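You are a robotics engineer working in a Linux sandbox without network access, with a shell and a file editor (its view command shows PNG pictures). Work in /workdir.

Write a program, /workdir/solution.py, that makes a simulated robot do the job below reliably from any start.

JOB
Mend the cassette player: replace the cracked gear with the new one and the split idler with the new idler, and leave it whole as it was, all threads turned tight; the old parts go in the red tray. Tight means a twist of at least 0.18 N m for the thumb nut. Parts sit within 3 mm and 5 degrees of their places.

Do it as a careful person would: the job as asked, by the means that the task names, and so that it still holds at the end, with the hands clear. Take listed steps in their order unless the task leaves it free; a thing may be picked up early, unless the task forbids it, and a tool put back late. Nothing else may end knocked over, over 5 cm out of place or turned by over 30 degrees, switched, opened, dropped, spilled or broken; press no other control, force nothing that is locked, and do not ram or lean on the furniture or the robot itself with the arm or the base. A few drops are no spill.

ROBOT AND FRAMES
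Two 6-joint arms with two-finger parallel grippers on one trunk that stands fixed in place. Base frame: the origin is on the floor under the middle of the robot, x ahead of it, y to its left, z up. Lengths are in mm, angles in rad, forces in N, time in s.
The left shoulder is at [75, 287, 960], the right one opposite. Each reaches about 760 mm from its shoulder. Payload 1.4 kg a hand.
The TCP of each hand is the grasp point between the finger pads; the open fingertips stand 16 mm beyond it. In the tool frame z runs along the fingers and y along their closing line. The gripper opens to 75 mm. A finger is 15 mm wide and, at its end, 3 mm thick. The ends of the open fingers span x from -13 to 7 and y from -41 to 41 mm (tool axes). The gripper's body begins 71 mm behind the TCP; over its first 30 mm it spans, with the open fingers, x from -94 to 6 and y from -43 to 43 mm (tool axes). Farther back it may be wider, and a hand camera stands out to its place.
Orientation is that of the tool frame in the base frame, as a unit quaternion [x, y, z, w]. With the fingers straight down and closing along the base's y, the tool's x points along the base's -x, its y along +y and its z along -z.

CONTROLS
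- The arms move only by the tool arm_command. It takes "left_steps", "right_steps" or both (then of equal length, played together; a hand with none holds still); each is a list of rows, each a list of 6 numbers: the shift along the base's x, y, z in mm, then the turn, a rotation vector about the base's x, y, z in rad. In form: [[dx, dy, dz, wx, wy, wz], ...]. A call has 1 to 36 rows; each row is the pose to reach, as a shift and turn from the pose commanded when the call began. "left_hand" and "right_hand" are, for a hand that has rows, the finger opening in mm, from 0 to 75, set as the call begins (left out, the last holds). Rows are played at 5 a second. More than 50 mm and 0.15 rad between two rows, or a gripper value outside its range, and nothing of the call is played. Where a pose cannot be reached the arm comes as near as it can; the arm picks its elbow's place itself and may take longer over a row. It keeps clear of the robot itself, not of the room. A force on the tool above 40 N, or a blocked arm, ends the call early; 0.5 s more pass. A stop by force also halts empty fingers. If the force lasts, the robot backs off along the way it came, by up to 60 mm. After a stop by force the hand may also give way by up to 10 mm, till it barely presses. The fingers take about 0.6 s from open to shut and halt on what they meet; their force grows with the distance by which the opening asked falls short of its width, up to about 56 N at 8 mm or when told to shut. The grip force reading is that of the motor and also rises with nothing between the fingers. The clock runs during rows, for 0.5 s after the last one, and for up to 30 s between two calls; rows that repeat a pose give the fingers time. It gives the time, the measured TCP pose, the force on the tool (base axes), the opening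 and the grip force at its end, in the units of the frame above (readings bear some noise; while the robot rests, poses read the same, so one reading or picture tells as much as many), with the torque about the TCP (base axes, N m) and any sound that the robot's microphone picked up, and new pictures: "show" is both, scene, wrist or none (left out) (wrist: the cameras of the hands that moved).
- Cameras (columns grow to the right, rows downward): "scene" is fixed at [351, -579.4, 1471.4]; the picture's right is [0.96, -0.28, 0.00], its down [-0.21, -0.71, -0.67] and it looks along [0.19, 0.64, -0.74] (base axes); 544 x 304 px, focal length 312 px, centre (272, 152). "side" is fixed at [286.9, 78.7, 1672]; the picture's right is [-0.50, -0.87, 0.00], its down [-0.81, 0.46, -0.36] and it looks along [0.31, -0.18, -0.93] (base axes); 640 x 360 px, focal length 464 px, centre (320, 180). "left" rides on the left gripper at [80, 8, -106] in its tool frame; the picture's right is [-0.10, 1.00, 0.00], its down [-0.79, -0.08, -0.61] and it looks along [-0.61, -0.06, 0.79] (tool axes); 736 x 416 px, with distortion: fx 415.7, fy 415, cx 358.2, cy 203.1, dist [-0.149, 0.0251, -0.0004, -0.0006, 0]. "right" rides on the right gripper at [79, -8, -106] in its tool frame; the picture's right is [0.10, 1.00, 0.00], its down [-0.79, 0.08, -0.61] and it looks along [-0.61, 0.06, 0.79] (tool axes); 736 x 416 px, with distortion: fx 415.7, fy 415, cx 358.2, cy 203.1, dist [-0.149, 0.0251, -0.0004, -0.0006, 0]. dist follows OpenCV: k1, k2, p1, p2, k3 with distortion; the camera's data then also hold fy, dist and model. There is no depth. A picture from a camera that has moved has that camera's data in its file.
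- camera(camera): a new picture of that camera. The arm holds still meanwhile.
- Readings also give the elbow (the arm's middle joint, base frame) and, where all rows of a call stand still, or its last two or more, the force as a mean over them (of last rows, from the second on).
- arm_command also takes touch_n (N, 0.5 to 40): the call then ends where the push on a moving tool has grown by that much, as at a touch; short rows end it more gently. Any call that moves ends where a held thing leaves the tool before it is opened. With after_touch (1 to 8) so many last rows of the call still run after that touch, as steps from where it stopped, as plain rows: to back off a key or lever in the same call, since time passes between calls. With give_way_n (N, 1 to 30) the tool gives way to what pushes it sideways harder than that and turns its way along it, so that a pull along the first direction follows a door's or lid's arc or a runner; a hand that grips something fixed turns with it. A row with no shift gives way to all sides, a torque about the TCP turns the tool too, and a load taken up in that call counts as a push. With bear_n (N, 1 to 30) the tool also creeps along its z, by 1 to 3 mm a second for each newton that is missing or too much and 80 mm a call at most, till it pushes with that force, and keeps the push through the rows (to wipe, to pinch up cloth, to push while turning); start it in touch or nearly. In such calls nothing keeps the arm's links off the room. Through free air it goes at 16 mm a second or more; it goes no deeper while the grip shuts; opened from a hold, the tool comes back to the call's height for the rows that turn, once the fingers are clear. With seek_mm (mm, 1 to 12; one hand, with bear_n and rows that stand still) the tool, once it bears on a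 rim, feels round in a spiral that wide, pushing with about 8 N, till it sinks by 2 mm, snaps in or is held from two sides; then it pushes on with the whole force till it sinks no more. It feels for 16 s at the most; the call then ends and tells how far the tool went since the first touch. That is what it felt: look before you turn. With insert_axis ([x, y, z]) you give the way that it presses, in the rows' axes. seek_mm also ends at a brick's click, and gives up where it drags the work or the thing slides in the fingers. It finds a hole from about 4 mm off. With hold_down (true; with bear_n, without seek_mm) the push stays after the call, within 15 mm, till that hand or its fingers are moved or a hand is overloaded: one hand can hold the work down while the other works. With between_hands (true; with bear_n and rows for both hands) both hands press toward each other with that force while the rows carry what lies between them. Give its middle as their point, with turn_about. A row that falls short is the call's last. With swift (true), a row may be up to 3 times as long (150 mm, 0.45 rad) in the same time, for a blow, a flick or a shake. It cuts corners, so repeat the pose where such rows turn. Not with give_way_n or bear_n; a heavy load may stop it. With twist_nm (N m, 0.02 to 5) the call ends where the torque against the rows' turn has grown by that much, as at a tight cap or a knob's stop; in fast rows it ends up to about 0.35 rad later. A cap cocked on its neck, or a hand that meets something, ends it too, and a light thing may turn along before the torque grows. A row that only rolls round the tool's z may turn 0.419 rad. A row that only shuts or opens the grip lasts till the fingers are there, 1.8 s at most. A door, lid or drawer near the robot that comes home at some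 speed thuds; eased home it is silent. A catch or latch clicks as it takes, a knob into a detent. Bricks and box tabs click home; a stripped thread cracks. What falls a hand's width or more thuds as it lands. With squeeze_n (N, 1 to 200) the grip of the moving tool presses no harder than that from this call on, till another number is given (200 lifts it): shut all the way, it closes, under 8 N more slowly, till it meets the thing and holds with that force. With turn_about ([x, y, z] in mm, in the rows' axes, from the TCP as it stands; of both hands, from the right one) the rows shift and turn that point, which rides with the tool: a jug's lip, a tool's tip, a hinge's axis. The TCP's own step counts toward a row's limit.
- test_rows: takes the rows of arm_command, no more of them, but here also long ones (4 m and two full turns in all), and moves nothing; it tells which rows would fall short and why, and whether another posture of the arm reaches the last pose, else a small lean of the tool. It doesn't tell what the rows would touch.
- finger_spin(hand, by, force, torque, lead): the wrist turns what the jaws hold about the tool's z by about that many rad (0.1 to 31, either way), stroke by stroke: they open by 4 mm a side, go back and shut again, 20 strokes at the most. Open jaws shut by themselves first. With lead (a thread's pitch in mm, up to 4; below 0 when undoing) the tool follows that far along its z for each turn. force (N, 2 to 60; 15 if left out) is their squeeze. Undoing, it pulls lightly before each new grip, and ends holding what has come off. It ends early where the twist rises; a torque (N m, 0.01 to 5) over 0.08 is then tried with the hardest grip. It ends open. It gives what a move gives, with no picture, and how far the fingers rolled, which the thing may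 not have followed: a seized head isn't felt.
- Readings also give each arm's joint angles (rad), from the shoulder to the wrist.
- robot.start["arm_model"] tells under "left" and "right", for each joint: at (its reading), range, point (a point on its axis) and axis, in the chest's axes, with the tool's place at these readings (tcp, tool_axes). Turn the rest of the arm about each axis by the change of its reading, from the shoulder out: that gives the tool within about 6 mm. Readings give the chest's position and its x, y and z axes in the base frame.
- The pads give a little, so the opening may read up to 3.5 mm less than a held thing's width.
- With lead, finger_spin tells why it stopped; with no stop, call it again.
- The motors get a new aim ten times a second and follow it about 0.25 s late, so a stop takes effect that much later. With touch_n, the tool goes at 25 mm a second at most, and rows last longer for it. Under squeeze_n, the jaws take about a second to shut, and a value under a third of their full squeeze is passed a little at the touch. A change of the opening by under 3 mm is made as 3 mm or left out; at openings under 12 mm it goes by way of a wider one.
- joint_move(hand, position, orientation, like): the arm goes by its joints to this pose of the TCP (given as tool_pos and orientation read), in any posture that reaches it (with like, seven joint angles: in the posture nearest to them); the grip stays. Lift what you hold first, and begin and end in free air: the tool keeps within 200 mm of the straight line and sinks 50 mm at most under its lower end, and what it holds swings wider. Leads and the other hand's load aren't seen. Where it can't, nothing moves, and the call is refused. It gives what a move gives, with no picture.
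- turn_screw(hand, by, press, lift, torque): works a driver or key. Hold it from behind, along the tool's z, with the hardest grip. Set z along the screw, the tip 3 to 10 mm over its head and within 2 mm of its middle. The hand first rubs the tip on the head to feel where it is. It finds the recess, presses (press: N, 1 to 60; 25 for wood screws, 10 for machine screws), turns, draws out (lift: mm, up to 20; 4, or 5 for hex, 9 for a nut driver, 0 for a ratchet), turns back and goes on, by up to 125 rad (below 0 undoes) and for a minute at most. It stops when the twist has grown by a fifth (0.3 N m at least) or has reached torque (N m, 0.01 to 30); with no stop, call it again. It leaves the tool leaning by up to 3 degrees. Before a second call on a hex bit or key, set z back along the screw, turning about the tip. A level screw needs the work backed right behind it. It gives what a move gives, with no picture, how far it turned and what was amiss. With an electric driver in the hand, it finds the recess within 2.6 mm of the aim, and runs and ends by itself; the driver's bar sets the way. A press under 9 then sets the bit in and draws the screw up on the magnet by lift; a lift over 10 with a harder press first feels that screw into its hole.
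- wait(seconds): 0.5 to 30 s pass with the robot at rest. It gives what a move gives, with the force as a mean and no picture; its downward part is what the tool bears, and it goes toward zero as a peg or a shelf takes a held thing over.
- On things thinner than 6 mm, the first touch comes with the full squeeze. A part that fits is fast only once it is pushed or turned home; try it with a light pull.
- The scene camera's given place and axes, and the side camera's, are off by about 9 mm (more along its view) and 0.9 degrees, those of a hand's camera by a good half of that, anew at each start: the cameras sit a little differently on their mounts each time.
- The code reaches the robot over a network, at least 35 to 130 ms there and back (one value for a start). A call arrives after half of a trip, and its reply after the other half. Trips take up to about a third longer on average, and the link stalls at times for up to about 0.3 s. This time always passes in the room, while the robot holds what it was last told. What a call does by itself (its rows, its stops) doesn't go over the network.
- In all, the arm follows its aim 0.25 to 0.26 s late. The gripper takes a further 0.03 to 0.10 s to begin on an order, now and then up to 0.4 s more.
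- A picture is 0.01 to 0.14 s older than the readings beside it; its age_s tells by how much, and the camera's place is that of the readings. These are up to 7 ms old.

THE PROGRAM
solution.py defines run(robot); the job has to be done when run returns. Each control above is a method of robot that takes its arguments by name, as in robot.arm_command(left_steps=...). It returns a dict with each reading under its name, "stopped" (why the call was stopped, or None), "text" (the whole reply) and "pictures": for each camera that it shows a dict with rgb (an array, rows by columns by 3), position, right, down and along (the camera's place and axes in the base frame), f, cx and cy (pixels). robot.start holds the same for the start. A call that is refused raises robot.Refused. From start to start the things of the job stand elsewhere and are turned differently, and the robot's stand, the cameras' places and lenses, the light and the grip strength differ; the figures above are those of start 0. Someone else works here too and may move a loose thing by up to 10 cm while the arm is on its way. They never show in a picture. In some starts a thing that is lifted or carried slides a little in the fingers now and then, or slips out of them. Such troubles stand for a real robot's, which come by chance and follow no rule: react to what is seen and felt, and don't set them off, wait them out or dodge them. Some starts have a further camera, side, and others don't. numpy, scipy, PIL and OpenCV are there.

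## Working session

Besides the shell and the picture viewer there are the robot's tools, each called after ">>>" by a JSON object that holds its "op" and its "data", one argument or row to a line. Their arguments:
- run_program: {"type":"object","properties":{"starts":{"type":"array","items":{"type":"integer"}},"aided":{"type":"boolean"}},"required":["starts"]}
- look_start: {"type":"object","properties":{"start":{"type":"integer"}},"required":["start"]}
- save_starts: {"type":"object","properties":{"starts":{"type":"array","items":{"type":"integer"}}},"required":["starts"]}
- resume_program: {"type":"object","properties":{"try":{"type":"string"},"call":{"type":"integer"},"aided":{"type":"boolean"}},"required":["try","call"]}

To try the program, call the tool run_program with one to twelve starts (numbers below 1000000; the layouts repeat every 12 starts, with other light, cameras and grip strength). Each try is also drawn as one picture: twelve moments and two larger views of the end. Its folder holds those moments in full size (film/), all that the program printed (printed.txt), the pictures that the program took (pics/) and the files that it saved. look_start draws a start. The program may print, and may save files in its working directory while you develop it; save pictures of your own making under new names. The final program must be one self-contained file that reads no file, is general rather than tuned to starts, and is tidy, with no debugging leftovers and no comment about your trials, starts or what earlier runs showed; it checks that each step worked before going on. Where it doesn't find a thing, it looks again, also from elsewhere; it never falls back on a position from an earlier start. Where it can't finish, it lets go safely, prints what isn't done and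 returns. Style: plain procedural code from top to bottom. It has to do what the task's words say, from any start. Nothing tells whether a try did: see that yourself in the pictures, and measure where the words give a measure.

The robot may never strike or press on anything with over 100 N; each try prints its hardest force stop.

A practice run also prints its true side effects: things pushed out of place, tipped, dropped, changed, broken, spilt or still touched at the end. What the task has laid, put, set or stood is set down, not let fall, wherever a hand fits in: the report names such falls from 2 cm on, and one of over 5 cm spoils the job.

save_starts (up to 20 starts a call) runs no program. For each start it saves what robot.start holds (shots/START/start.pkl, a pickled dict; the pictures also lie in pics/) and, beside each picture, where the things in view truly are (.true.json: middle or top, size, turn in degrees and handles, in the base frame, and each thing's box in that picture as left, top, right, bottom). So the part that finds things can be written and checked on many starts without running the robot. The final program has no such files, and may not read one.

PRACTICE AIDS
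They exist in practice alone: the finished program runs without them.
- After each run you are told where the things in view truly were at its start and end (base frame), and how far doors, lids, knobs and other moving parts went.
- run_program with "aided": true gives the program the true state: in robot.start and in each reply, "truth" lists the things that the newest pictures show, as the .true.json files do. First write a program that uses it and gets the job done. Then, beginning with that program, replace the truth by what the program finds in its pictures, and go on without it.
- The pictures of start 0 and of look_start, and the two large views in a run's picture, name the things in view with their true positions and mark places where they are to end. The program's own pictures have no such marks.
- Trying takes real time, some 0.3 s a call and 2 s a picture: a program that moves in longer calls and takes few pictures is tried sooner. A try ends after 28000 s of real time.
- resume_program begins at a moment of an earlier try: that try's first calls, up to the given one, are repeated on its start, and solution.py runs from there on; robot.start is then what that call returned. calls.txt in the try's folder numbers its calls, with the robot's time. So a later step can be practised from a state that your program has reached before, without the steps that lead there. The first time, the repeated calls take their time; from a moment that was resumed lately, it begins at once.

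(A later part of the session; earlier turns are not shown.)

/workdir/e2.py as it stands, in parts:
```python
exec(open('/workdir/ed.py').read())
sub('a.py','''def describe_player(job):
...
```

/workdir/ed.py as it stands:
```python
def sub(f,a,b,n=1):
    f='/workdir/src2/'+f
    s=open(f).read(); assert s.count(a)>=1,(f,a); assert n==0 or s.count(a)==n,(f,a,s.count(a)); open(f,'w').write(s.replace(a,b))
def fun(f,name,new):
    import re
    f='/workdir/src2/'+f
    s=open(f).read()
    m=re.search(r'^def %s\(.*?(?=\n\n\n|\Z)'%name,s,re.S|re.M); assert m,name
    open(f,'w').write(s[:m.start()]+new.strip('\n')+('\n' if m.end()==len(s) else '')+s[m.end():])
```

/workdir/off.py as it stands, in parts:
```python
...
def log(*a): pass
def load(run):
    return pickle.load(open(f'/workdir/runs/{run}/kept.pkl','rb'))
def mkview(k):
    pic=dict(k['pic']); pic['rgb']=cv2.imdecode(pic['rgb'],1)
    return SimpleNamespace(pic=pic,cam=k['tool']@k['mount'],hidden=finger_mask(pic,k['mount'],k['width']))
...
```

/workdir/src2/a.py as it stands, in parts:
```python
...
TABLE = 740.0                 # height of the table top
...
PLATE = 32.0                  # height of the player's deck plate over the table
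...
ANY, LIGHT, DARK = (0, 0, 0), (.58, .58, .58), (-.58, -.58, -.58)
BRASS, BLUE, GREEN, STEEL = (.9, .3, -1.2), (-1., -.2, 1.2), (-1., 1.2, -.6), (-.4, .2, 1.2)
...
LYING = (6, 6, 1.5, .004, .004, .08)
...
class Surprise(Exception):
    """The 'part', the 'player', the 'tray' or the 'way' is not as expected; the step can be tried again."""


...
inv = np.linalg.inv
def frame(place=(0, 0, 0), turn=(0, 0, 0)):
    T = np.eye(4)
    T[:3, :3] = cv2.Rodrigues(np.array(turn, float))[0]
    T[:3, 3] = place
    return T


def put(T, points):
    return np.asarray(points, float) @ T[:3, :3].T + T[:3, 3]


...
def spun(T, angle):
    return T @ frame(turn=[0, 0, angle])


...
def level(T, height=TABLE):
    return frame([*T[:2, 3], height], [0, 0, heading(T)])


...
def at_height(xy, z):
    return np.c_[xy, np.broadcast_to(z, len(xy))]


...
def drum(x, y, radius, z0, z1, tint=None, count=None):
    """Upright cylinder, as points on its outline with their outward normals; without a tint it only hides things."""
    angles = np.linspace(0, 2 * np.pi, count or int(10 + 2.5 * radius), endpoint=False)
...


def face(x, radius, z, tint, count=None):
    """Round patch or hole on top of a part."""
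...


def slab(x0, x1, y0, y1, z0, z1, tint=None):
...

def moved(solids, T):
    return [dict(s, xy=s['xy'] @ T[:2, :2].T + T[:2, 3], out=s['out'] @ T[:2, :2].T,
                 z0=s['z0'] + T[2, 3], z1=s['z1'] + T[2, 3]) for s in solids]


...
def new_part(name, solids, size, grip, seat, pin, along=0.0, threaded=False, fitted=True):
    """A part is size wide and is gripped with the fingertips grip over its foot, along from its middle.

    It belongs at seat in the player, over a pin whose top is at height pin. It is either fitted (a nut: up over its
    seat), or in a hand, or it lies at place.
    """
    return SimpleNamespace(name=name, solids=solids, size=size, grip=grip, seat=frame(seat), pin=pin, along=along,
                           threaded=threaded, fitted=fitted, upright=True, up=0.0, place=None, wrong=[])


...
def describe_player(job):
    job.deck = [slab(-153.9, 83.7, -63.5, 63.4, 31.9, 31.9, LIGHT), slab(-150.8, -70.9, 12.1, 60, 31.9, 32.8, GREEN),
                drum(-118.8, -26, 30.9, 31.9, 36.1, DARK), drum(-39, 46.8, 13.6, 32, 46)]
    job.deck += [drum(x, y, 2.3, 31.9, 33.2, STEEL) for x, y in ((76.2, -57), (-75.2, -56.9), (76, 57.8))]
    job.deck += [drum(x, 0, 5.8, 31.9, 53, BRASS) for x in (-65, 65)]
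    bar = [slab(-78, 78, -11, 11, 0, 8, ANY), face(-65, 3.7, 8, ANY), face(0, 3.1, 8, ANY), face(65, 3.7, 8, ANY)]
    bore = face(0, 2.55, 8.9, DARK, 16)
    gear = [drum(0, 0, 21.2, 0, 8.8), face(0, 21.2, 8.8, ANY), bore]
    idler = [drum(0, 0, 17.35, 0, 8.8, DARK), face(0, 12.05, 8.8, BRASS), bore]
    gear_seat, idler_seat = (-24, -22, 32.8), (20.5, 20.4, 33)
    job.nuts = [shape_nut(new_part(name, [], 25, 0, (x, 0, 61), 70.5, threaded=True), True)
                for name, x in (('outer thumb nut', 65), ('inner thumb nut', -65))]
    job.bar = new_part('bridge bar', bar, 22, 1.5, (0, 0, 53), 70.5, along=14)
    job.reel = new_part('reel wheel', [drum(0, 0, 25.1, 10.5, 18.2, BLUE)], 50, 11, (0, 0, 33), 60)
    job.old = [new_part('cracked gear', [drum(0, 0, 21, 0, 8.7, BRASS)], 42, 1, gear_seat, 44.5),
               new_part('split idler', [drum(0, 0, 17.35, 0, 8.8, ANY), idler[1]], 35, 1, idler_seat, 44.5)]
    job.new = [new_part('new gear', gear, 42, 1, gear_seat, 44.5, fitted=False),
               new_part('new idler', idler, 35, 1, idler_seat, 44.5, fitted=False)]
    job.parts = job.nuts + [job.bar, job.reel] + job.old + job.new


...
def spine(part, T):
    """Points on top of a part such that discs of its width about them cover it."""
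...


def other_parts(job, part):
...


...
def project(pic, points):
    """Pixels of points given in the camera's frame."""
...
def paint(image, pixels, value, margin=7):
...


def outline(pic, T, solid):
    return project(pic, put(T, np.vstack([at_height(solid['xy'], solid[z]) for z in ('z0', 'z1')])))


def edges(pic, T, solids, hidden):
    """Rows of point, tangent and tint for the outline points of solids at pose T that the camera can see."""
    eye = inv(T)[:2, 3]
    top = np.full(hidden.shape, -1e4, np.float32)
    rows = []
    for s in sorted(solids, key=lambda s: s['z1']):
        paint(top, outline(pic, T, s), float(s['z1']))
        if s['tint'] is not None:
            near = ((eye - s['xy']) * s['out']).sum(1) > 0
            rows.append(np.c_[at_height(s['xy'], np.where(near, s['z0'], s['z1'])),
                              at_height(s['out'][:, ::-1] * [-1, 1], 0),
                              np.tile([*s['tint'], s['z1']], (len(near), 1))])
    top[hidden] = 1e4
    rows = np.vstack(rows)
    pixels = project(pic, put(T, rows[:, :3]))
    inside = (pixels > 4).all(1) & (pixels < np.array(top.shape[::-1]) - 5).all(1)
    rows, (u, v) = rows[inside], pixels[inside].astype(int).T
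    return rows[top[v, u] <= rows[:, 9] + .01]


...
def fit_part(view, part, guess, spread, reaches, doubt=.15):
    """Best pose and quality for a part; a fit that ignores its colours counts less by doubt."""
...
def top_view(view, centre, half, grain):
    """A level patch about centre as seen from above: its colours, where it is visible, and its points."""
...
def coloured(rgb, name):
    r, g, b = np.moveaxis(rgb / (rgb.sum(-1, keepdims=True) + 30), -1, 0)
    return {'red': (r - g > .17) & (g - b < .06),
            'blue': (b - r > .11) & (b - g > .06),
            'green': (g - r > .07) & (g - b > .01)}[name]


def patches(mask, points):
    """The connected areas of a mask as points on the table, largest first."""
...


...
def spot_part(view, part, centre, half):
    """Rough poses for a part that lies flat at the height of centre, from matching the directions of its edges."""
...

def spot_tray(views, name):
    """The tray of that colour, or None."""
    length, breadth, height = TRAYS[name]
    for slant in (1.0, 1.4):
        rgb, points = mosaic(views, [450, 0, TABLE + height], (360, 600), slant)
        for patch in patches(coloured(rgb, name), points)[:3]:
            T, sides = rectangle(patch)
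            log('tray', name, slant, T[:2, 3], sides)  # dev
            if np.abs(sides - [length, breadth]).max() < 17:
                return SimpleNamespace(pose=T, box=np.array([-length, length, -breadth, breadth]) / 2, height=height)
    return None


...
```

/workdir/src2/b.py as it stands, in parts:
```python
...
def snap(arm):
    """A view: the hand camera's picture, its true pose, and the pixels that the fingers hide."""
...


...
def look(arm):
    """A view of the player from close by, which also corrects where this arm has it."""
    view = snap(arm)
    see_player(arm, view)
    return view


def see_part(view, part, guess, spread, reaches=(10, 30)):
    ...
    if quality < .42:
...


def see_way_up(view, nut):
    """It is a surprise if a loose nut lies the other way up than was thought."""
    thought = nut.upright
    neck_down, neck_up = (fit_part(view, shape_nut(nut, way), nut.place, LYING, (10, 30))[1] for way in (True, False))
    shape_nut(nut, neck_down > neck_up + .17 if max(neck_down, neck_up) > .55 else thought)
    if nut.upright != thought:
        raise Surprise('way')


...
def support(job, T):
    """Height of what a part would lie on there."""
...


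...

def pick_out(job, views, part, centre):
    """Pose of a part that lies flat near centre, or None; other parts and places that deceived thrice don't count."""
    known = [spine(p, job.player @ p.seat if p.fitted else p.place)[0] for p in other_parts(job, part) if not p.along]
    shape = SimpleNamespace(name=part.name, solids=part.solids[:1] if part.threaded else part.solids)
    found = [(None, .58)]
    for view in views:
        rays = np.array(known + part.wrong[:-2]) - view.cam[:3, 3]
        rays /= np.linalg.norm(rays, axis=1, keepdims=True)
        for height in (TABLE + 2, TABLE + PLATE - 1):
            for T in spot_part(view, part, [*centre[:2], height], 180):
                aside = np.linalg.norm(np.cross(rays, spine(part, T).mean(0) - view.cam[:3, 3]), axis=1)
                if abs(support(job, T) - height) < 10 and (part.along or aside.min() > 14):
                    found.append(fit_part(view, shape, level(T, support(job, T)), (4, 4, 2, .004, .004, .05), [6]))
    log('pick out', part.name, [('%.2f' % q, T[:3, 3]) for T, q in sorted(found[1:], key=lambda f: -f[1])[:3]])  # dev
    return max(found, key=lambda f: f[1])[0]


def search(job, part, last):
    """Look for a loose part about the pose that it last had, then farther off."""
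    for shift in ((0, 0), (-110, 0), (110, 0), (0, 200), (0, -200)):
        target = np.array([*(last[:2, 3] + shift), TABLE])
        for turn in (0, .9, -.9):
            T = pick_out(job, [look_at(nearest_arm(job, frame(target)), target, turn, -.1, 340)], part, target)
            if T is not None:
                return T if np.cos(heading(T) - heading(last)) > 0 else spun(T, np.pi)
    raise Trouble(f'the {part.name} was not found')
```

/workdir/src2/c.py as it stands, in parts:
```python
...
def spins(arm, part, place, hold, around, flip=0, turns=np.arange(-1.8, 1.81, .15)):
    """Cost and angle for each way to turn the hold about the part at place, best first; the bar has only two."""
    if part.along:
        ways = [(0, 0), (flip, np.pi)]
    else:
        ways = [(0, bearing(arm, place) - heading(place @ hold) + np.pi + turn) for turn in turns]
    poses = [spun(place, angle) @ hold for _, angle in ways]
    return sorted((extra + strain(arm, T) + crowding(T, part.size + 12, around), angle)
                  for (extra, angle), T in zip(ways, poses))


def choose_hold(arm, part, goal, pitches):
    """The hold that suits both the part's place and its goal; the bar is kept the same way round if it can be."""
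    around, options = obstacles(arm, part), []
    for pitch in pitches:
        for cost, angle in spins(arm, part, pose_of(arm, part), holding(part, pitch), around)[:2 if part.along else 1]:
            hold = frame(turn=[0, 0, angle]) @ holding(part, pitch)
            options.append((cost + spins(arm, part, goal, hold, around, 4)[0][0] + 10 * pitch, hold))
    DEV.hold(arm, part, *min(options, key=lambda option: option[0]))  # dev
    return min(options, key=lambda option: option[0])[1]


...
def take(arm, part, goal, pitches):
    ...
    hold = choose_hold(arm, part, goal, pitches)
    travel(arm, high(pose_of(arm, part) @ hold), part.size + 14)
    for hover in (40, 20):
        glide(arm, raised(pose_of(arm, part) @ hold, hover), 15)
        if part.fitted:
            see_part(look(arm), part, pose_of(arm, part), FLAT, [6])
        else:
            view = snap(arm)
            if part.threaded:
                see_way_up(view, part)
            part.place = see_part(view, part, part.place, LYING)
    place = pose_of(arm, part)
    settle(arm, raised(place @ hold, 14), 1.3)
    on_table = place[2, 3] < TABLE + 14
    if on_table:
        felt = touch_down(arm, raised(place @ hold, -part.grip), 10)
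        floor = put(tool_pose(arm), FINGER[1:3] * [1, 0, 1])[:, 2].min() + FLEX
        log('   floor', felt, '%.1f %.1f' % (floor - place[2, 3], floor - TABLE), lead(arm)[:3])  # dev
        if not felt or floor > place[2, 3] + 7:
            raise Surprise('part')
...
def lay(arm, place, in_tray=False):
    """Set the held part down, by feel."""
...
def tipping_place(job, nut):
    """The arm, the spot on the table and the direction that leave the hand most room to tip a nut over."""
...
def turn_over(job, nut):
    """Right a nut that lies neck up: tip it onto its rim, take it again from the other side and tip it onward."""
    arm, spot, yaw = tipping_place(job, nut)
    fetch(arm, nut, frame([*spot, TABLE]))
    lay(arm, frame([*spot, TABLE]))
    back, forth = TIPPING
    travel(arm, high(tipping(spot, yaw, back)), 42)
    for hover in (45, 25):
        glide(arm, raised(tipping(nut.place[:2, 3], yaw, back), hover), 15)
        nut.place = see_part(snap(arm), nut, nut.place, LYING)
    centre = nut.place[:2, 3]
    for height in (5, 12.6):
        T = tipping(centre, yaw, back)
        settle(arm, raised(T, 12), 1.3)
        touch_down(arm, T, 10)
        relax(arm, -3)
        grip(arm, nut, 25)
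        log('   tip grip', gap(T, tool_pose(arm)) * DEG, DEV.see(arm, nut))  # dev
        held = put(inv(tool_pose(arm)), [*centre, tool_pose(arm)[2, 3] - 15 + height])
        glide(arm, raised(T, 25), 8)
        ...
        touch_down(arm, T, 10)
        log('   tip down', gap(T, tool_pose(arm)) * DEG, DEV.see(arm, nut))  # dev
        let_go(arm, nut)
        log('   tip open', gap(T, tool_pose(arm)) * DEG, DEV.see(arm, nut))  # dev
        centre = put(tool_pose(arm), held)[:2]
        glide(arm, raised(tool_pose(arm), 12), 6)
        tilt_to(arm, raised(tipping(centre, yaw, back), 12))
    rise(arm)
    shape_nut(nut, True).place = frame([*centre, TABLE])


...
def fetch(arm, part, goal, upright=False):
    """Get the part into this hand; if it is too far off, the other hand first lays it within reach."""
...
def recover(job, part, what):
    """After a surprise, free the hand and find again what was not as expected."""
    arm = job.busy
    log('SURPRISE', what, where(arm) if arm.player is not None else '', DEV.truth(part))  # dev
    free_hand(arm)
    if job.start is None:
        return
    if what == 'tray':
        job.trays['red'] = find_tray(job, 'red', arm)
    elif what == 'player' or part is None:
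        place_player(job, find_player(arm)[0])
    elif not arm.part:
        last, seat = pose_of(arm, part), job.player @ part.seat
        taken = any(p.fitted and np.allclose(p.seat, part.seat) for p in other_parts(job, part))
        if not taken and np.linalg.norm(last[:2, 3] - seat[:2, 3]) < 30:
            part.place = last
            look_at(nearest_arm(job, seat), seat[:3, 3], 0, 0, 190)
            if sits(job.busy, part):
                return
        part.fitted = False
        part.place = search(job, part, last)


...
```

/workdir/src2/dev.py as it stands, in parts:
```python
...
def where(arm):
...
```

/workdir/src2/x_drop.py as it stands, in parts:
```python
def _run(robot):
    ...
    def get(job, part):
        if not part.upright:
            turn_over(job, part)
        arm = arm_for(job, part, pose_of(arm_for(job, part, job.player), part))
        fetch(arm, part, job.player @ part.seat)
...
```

```bash
cd /workdir && cat > e3.py <<'E'
exec(open('/workdir/ed.py').read())
sub('a.py','''def moved(solids, T):''','''def wheel(radius, x0, x1, height, tint):
    """Cylinder that lies along x, as the points of its two rims."""
    rim = drum(0, height, radius, 0, 0)['xy']
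    return dict(rims=np.vstack([np.insert(rim, 0, x, 1) for x in (x0, x1)]), z1=height + radius, tint=tint)


def moved(solids, T):''')
fun('a.py','shape_nut','''
def shape_nut(nut, lie):
    """Give a thumb nut the shape and the grip that it has when it lies that way."""
    bore = face(0, 3.05, 14, DARK, 10)
    nut.lie, nut.round = lie, lie != 'on edge'
    nut.solids, nut.grip = {'upright': ([drum(0, 0, 12.6, 4, 14, BRASS), bore], 6.5),
                            'neck up': ([drum(0, 0, 12.6, 0, 10, BRASS), drum(0, 0, 7, 10, 14, ANY), bore], 1),
                            'on edge': ([wheel(12.6, -5, 5, 12.6, BRASS), wheel(7, -9, -5, 12.6, BRASS)], 7)}[lie]
    return nut
''')
sub('a.py',"70.5, threaded=True), True)","70.5, threaded=True), 'upright')")
sub('a.py',"threaded=threaded, fitted=fitted, upright=True, up=0.0, place=None, wrong=[])","round=not along, threaded=threaded, fitted=fitted, lie='upright', up=0.0, place=None,\n                           wrong=[])")
fun('a.py','outline','''
def outline(pic, T, solid):
    rims = solid['rims'] if 'rims' in solid else np.vstack([at_height(solid['xy'], solid[z]) for z in ('z0', 'z1')])
    return project(pic, put(T, rims))


def contour(pic, T, solid):
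    """Points and tangents of the line that bounds a solid as the camera sees it."""
    if 'rims' not in solid:
        near = ((inv(T)[:2, 3] - solid['xy']) * solid['out']).sum(1) > 0
        heights = np.where(near, solid['z0'], solid['z1'])
        return np.c_[at_height(solid['xy'], heights), at_height(solid['out'][:, ::-1] * [-1, 1], 0)]
    hull = cv2.convexHull(outline(pic, T, solid).astype(np.float32), clockwise=True, returnPoints=False)
    loop = solid['rims'][np.append(hull, hull[0])]
    run = np.r_[0, np.cumsum(np.linalg.norm(np.diff(loop, axis=0), axis=1))]
    points = np.transpose([np.interp(np.arange(0, run[-1], 2), run, values) for values in loop.T])
    return np.c_[points, np.gradient(points, 2, axis=0)]
''')
sub('a.py','''    eye = inv(T)[:2, 3]
    top =''','''    top =''')
sub('a.py','''            near = ((eye - s['xy']) * s['out']).sum(1) > 0
            rows.append(np.c_[at_height(s['xy'], np.where(near, s['z0'], s['z1'])),
                              at_height(s['out'][:, ::-1] * [-1, 1], 0),
                              np.tile([*s['tint'], s['z1']], (len(near), 1))])
''','''            line = contour(pic, T, s)
            rows.append(np.c_[line, np.tile([*s['tint'], s['z1']], (len(line), 1))])
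''')
sub('a.py','''            'blue': (b - r''','''            'brass': (r - b > .17) & (g - b > .11) & (r - g > .02) & (r - g < .15),
            'blue': (b - r''')
sub('a.py','''def spot_tray(views, name):''','''def spot_brass(view, player, centre, half):
    """Rough poses for brass things of a thumb nut's size at the height of centre, apart from the player's works."""
    mask = view.hidden.astype(np.uint8)
    paint(mask, outline(view.pic, inv(view.cam) @ player, slab(-76, 76, -44, 14, PLATE, 72)), 1)
    view = SimpleNamespace(pic=view.pic, cam=view.cam, hidden=mask > 0)
    rgb, seen, points = top_view(view, np.add(centre, [0, 0, 9]), (half, half), 1.5)
    return [frame([*patch.mean(0), centre[2]]) for patch in patches(coloured(rgb, 'brass') & seen, points)
            if 110 < len(patch) < 450 and np.ptp(patch, axis=0).max() < 45]


def spot_tray(views, name):''')
fun('b.py','see_way_up','''
def see_lie(view, nut):
    """Note how a loose nut lies; it is a surprise if that is not as was thought."""
    def best(lie, yaws, bonus=0.0):
        fits = [fit_part(view, shape_nut(nut, lie), spun(nut.place, yaw), LYING, (10, 30)) for yaw in yaws]
        T, quality = max(fits, key=lambda f: f[1])
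        return quality + bonus, lie, T

    thought = nut.lie
    options = [best('upright', [0]), best('neck up', [0], .12)]
    if options[0][0] < .77:
        options.append(best('on edge', np.arange(12) * np.pi / 6, .05))
    quality, lie, T = max(options, key=lambda option: option[0])
    log('   lie', [(o[1], '%.2f' % o[0]) for o in options])  # dev
    if quality < .55:
        shape_nut(nut, thought).wrong.append(spine(nut, nut.place).mean(0))
        raise Surprise('part')
    shape_nut(nut, lie).place = T
    if lie != thought:
        raise Surprise('lie')
''')
fun('b.py','pick_out','''
def pick_out(job, views, part, centre):
    """Pose of a loose part near centre, or None; other parts and places that deceived thrice don't count."""
    def possible(view, T):
        rays = np.array(known + part.wrong[:-2]) - view.cam[:3, 3]
        aside = np.cross(rays / np.linalg.norm(rays, axis=1, keepdims=True), spine(part, T).mean(0) - view.cam[:3, 3])
        return abs(support(job, T) - T[2, 3]) < 10 and (part.along or np.linalg.norm(aside, axis=1).min() > 14)

    known = [spine(p, job.player @ p.seat if p.fitted else p.place)[0] for p in other_parts(job, part) if not p.along]
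    found = [(None, .58)]
    for view in views:
        for place in ([*centre[:2], TABLE + 2], [*centre[:2], TABLE + PLATE - 1]):
            found += [fit_part(view, part, level(T, support(job, T)), (4, 4, 2, .004, .004, .05), [6])
                      for T in spot_part(view, part, place, 180) if possible(view, T)]
            if part.threaded:
                found += [(level(T, support(job, T)), .62)
                          for T in spot_brass(view, job.player, place, 220) if possible(view, T)]
    log('pick out', part.name, [('%.2f' % q, T[:3, 3]) for T, q in sorted(found[1:], key=lambda f: -f[1])[:3]])  # dev
    return max(found, key=lambda f: f[1])[0]
''')
sub('b.py','''    for shift in ((0, 0), (-110, 0), (110, 0), (0, 200), (0, -200)):
''','''    if part.threaded:
        shape_nut(part, 'upright')
    for shift in ((0, 0), (-110, 0), (110, 0), (0, 200), (0, -200), (150, 200), (150, -200), (0, 400), (0, -400)):
''')
sub('c.py','''            view = snap(arm)
            if part.threaded:
                see_way_up(view, part)
            part.place = see_part(view, part, part.place, LYING)
''','''            view = snap(arm)
            if part.threaded and hover == 40:
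                see_lie(view, part)
            part.place = see_part(view, part, part.place, LYING)
''')
sub('c.py',"best first; the bar has only two.\"\"\"\n    if part.along:","best first; two unless it is round.\"\"\"\n    if not part.round:")
sub('c.py',"[:2 if part.along else 1]","[:1 if part.round else 2]")
sub('c.py','''    """Right a nut that lies neck up: tip it onto its rim, take it again from the other side and tip it onward."""
    arm, spot, yaw = tipping_place(job, nut)
    fetch(arm, nut, frame([*spot, TABLE]))
    lay(arm, frame([*spot, TABLE]))
''','''    """Right a loose nut by quarter turns: from neck up onto its edge, and from its edge onto its neck."""
    arm, spot, yaw = tipping_place(job, nut)
    place = frame([*spot, TABLE], [0, 0, yaw])
    fetch(arm, nut, place)
    lay(arm, place)
''')
sub('c.py',"    for height in (5, 12.6):","    for height in (5, 12.6) if nut.lie == 'neck up' else [12.6]:")
sub('c.py',"shape_nut(nut, True).place","shape_nut(nut, 'upright').place")
sub('c.py',"    if not part.upright:","    if part.lie != 'upright':")
sub('c.py',"    if job.start is None:\n        return","    if job.start is None or what == 'lie':\n        return")
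sub('a.py',"""The 'part', the 'player', the 'tray' or the 'way' is not as expected;""","""The 'part', its 'lie', the 'player', the 'tray' or the 'way' is not as expected;""")
E
python3 e3.py && sed -i "s/if not part.upright:/if part.lie != 'upright':/" src2/x_drop.py && ./b.sh && cat > t6.py <<'E'
exec(open('off.py').read())
K=load('033_start19')
job=pickle.load(open('runs/030_start19/ck2.pkl','rb'))[0]
ims=[]
for i,k in enumerate(K):
    if k['tool'][2,3]<850 or k['part']: continue
    v=mkview(k); nut=[t for t in k['truth'] if t['name']=='thumb nut' and t['centre'][2]<760]
    c=k['tool'][:3,3]
    out=[]
    for h in (742,771):
        out+=[(T[:3,3]) for T in spot_brass(v,job.player,[c[0],c[1],h],250) if abs(support(job,T)-h)<10]
    print(i,nut and nut[0]['centre'],out)
E
python3 t6.py | sed 's/array//g'
```

```text
3 [321.0, -206.0, 747.0] []
4 [321.0, -206.0, 747.0] []
5 [321.0, -206.0, 747.0] []
6 [321.0, -206.0, 747.0] []
7 [321.0, -206.0, 747.0] []
11 [352.0, -117.0, 747.0] [([ 342.9, -108.9,  742. ])]
15 [372.0, -129.0, 747.0] [([ 362.3, -119.6,  742. ])]
19 [379.0, -183.0, 747.0] [([ 370.7, -174.2,  742. ])]
23 [341.0, -266.0, 753.0] []
24 [341.0, -266.0, 753.0] []
25 [341.0, -266.0, 753.0] [([ 336. , -261.3,  742. ])]
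26 [341.0, -266.0, 753.0] [([ 335.1, -259.6,  742. ])]
27 [341.0, -266.0, 753.0] []
28 [341.0, -266.0, 753.0] [([ 335.1, -261.4,  742. ])]
29 [341.0, -266.0, 753.0] []
30 [341.0, -266.0, 753.0] []
31 [341.0, -266.0, 753.0] [([ 337.6, -261.3,  742. ])]
32 [341.0, -266.0, 753.0] [([469.4, 300.9, 742. ])]
33 [341.0, -266.0, 753.0] [([470.6, 302.1, 742. ])]
34 [341.0, -266.0, 753.0] []
35 [341.0, -266.0, 753.0] [([ 403. , -566.7,  742. ]), ([ 336.2, -255.2,  742. ])]
36 [341.0, -266.0, 753.0] [([ 336.4, -257. ,  742. ])]
37 [341.0, -266.0, 753.0] [([ 336.4, -258.5,  742. ])]
```

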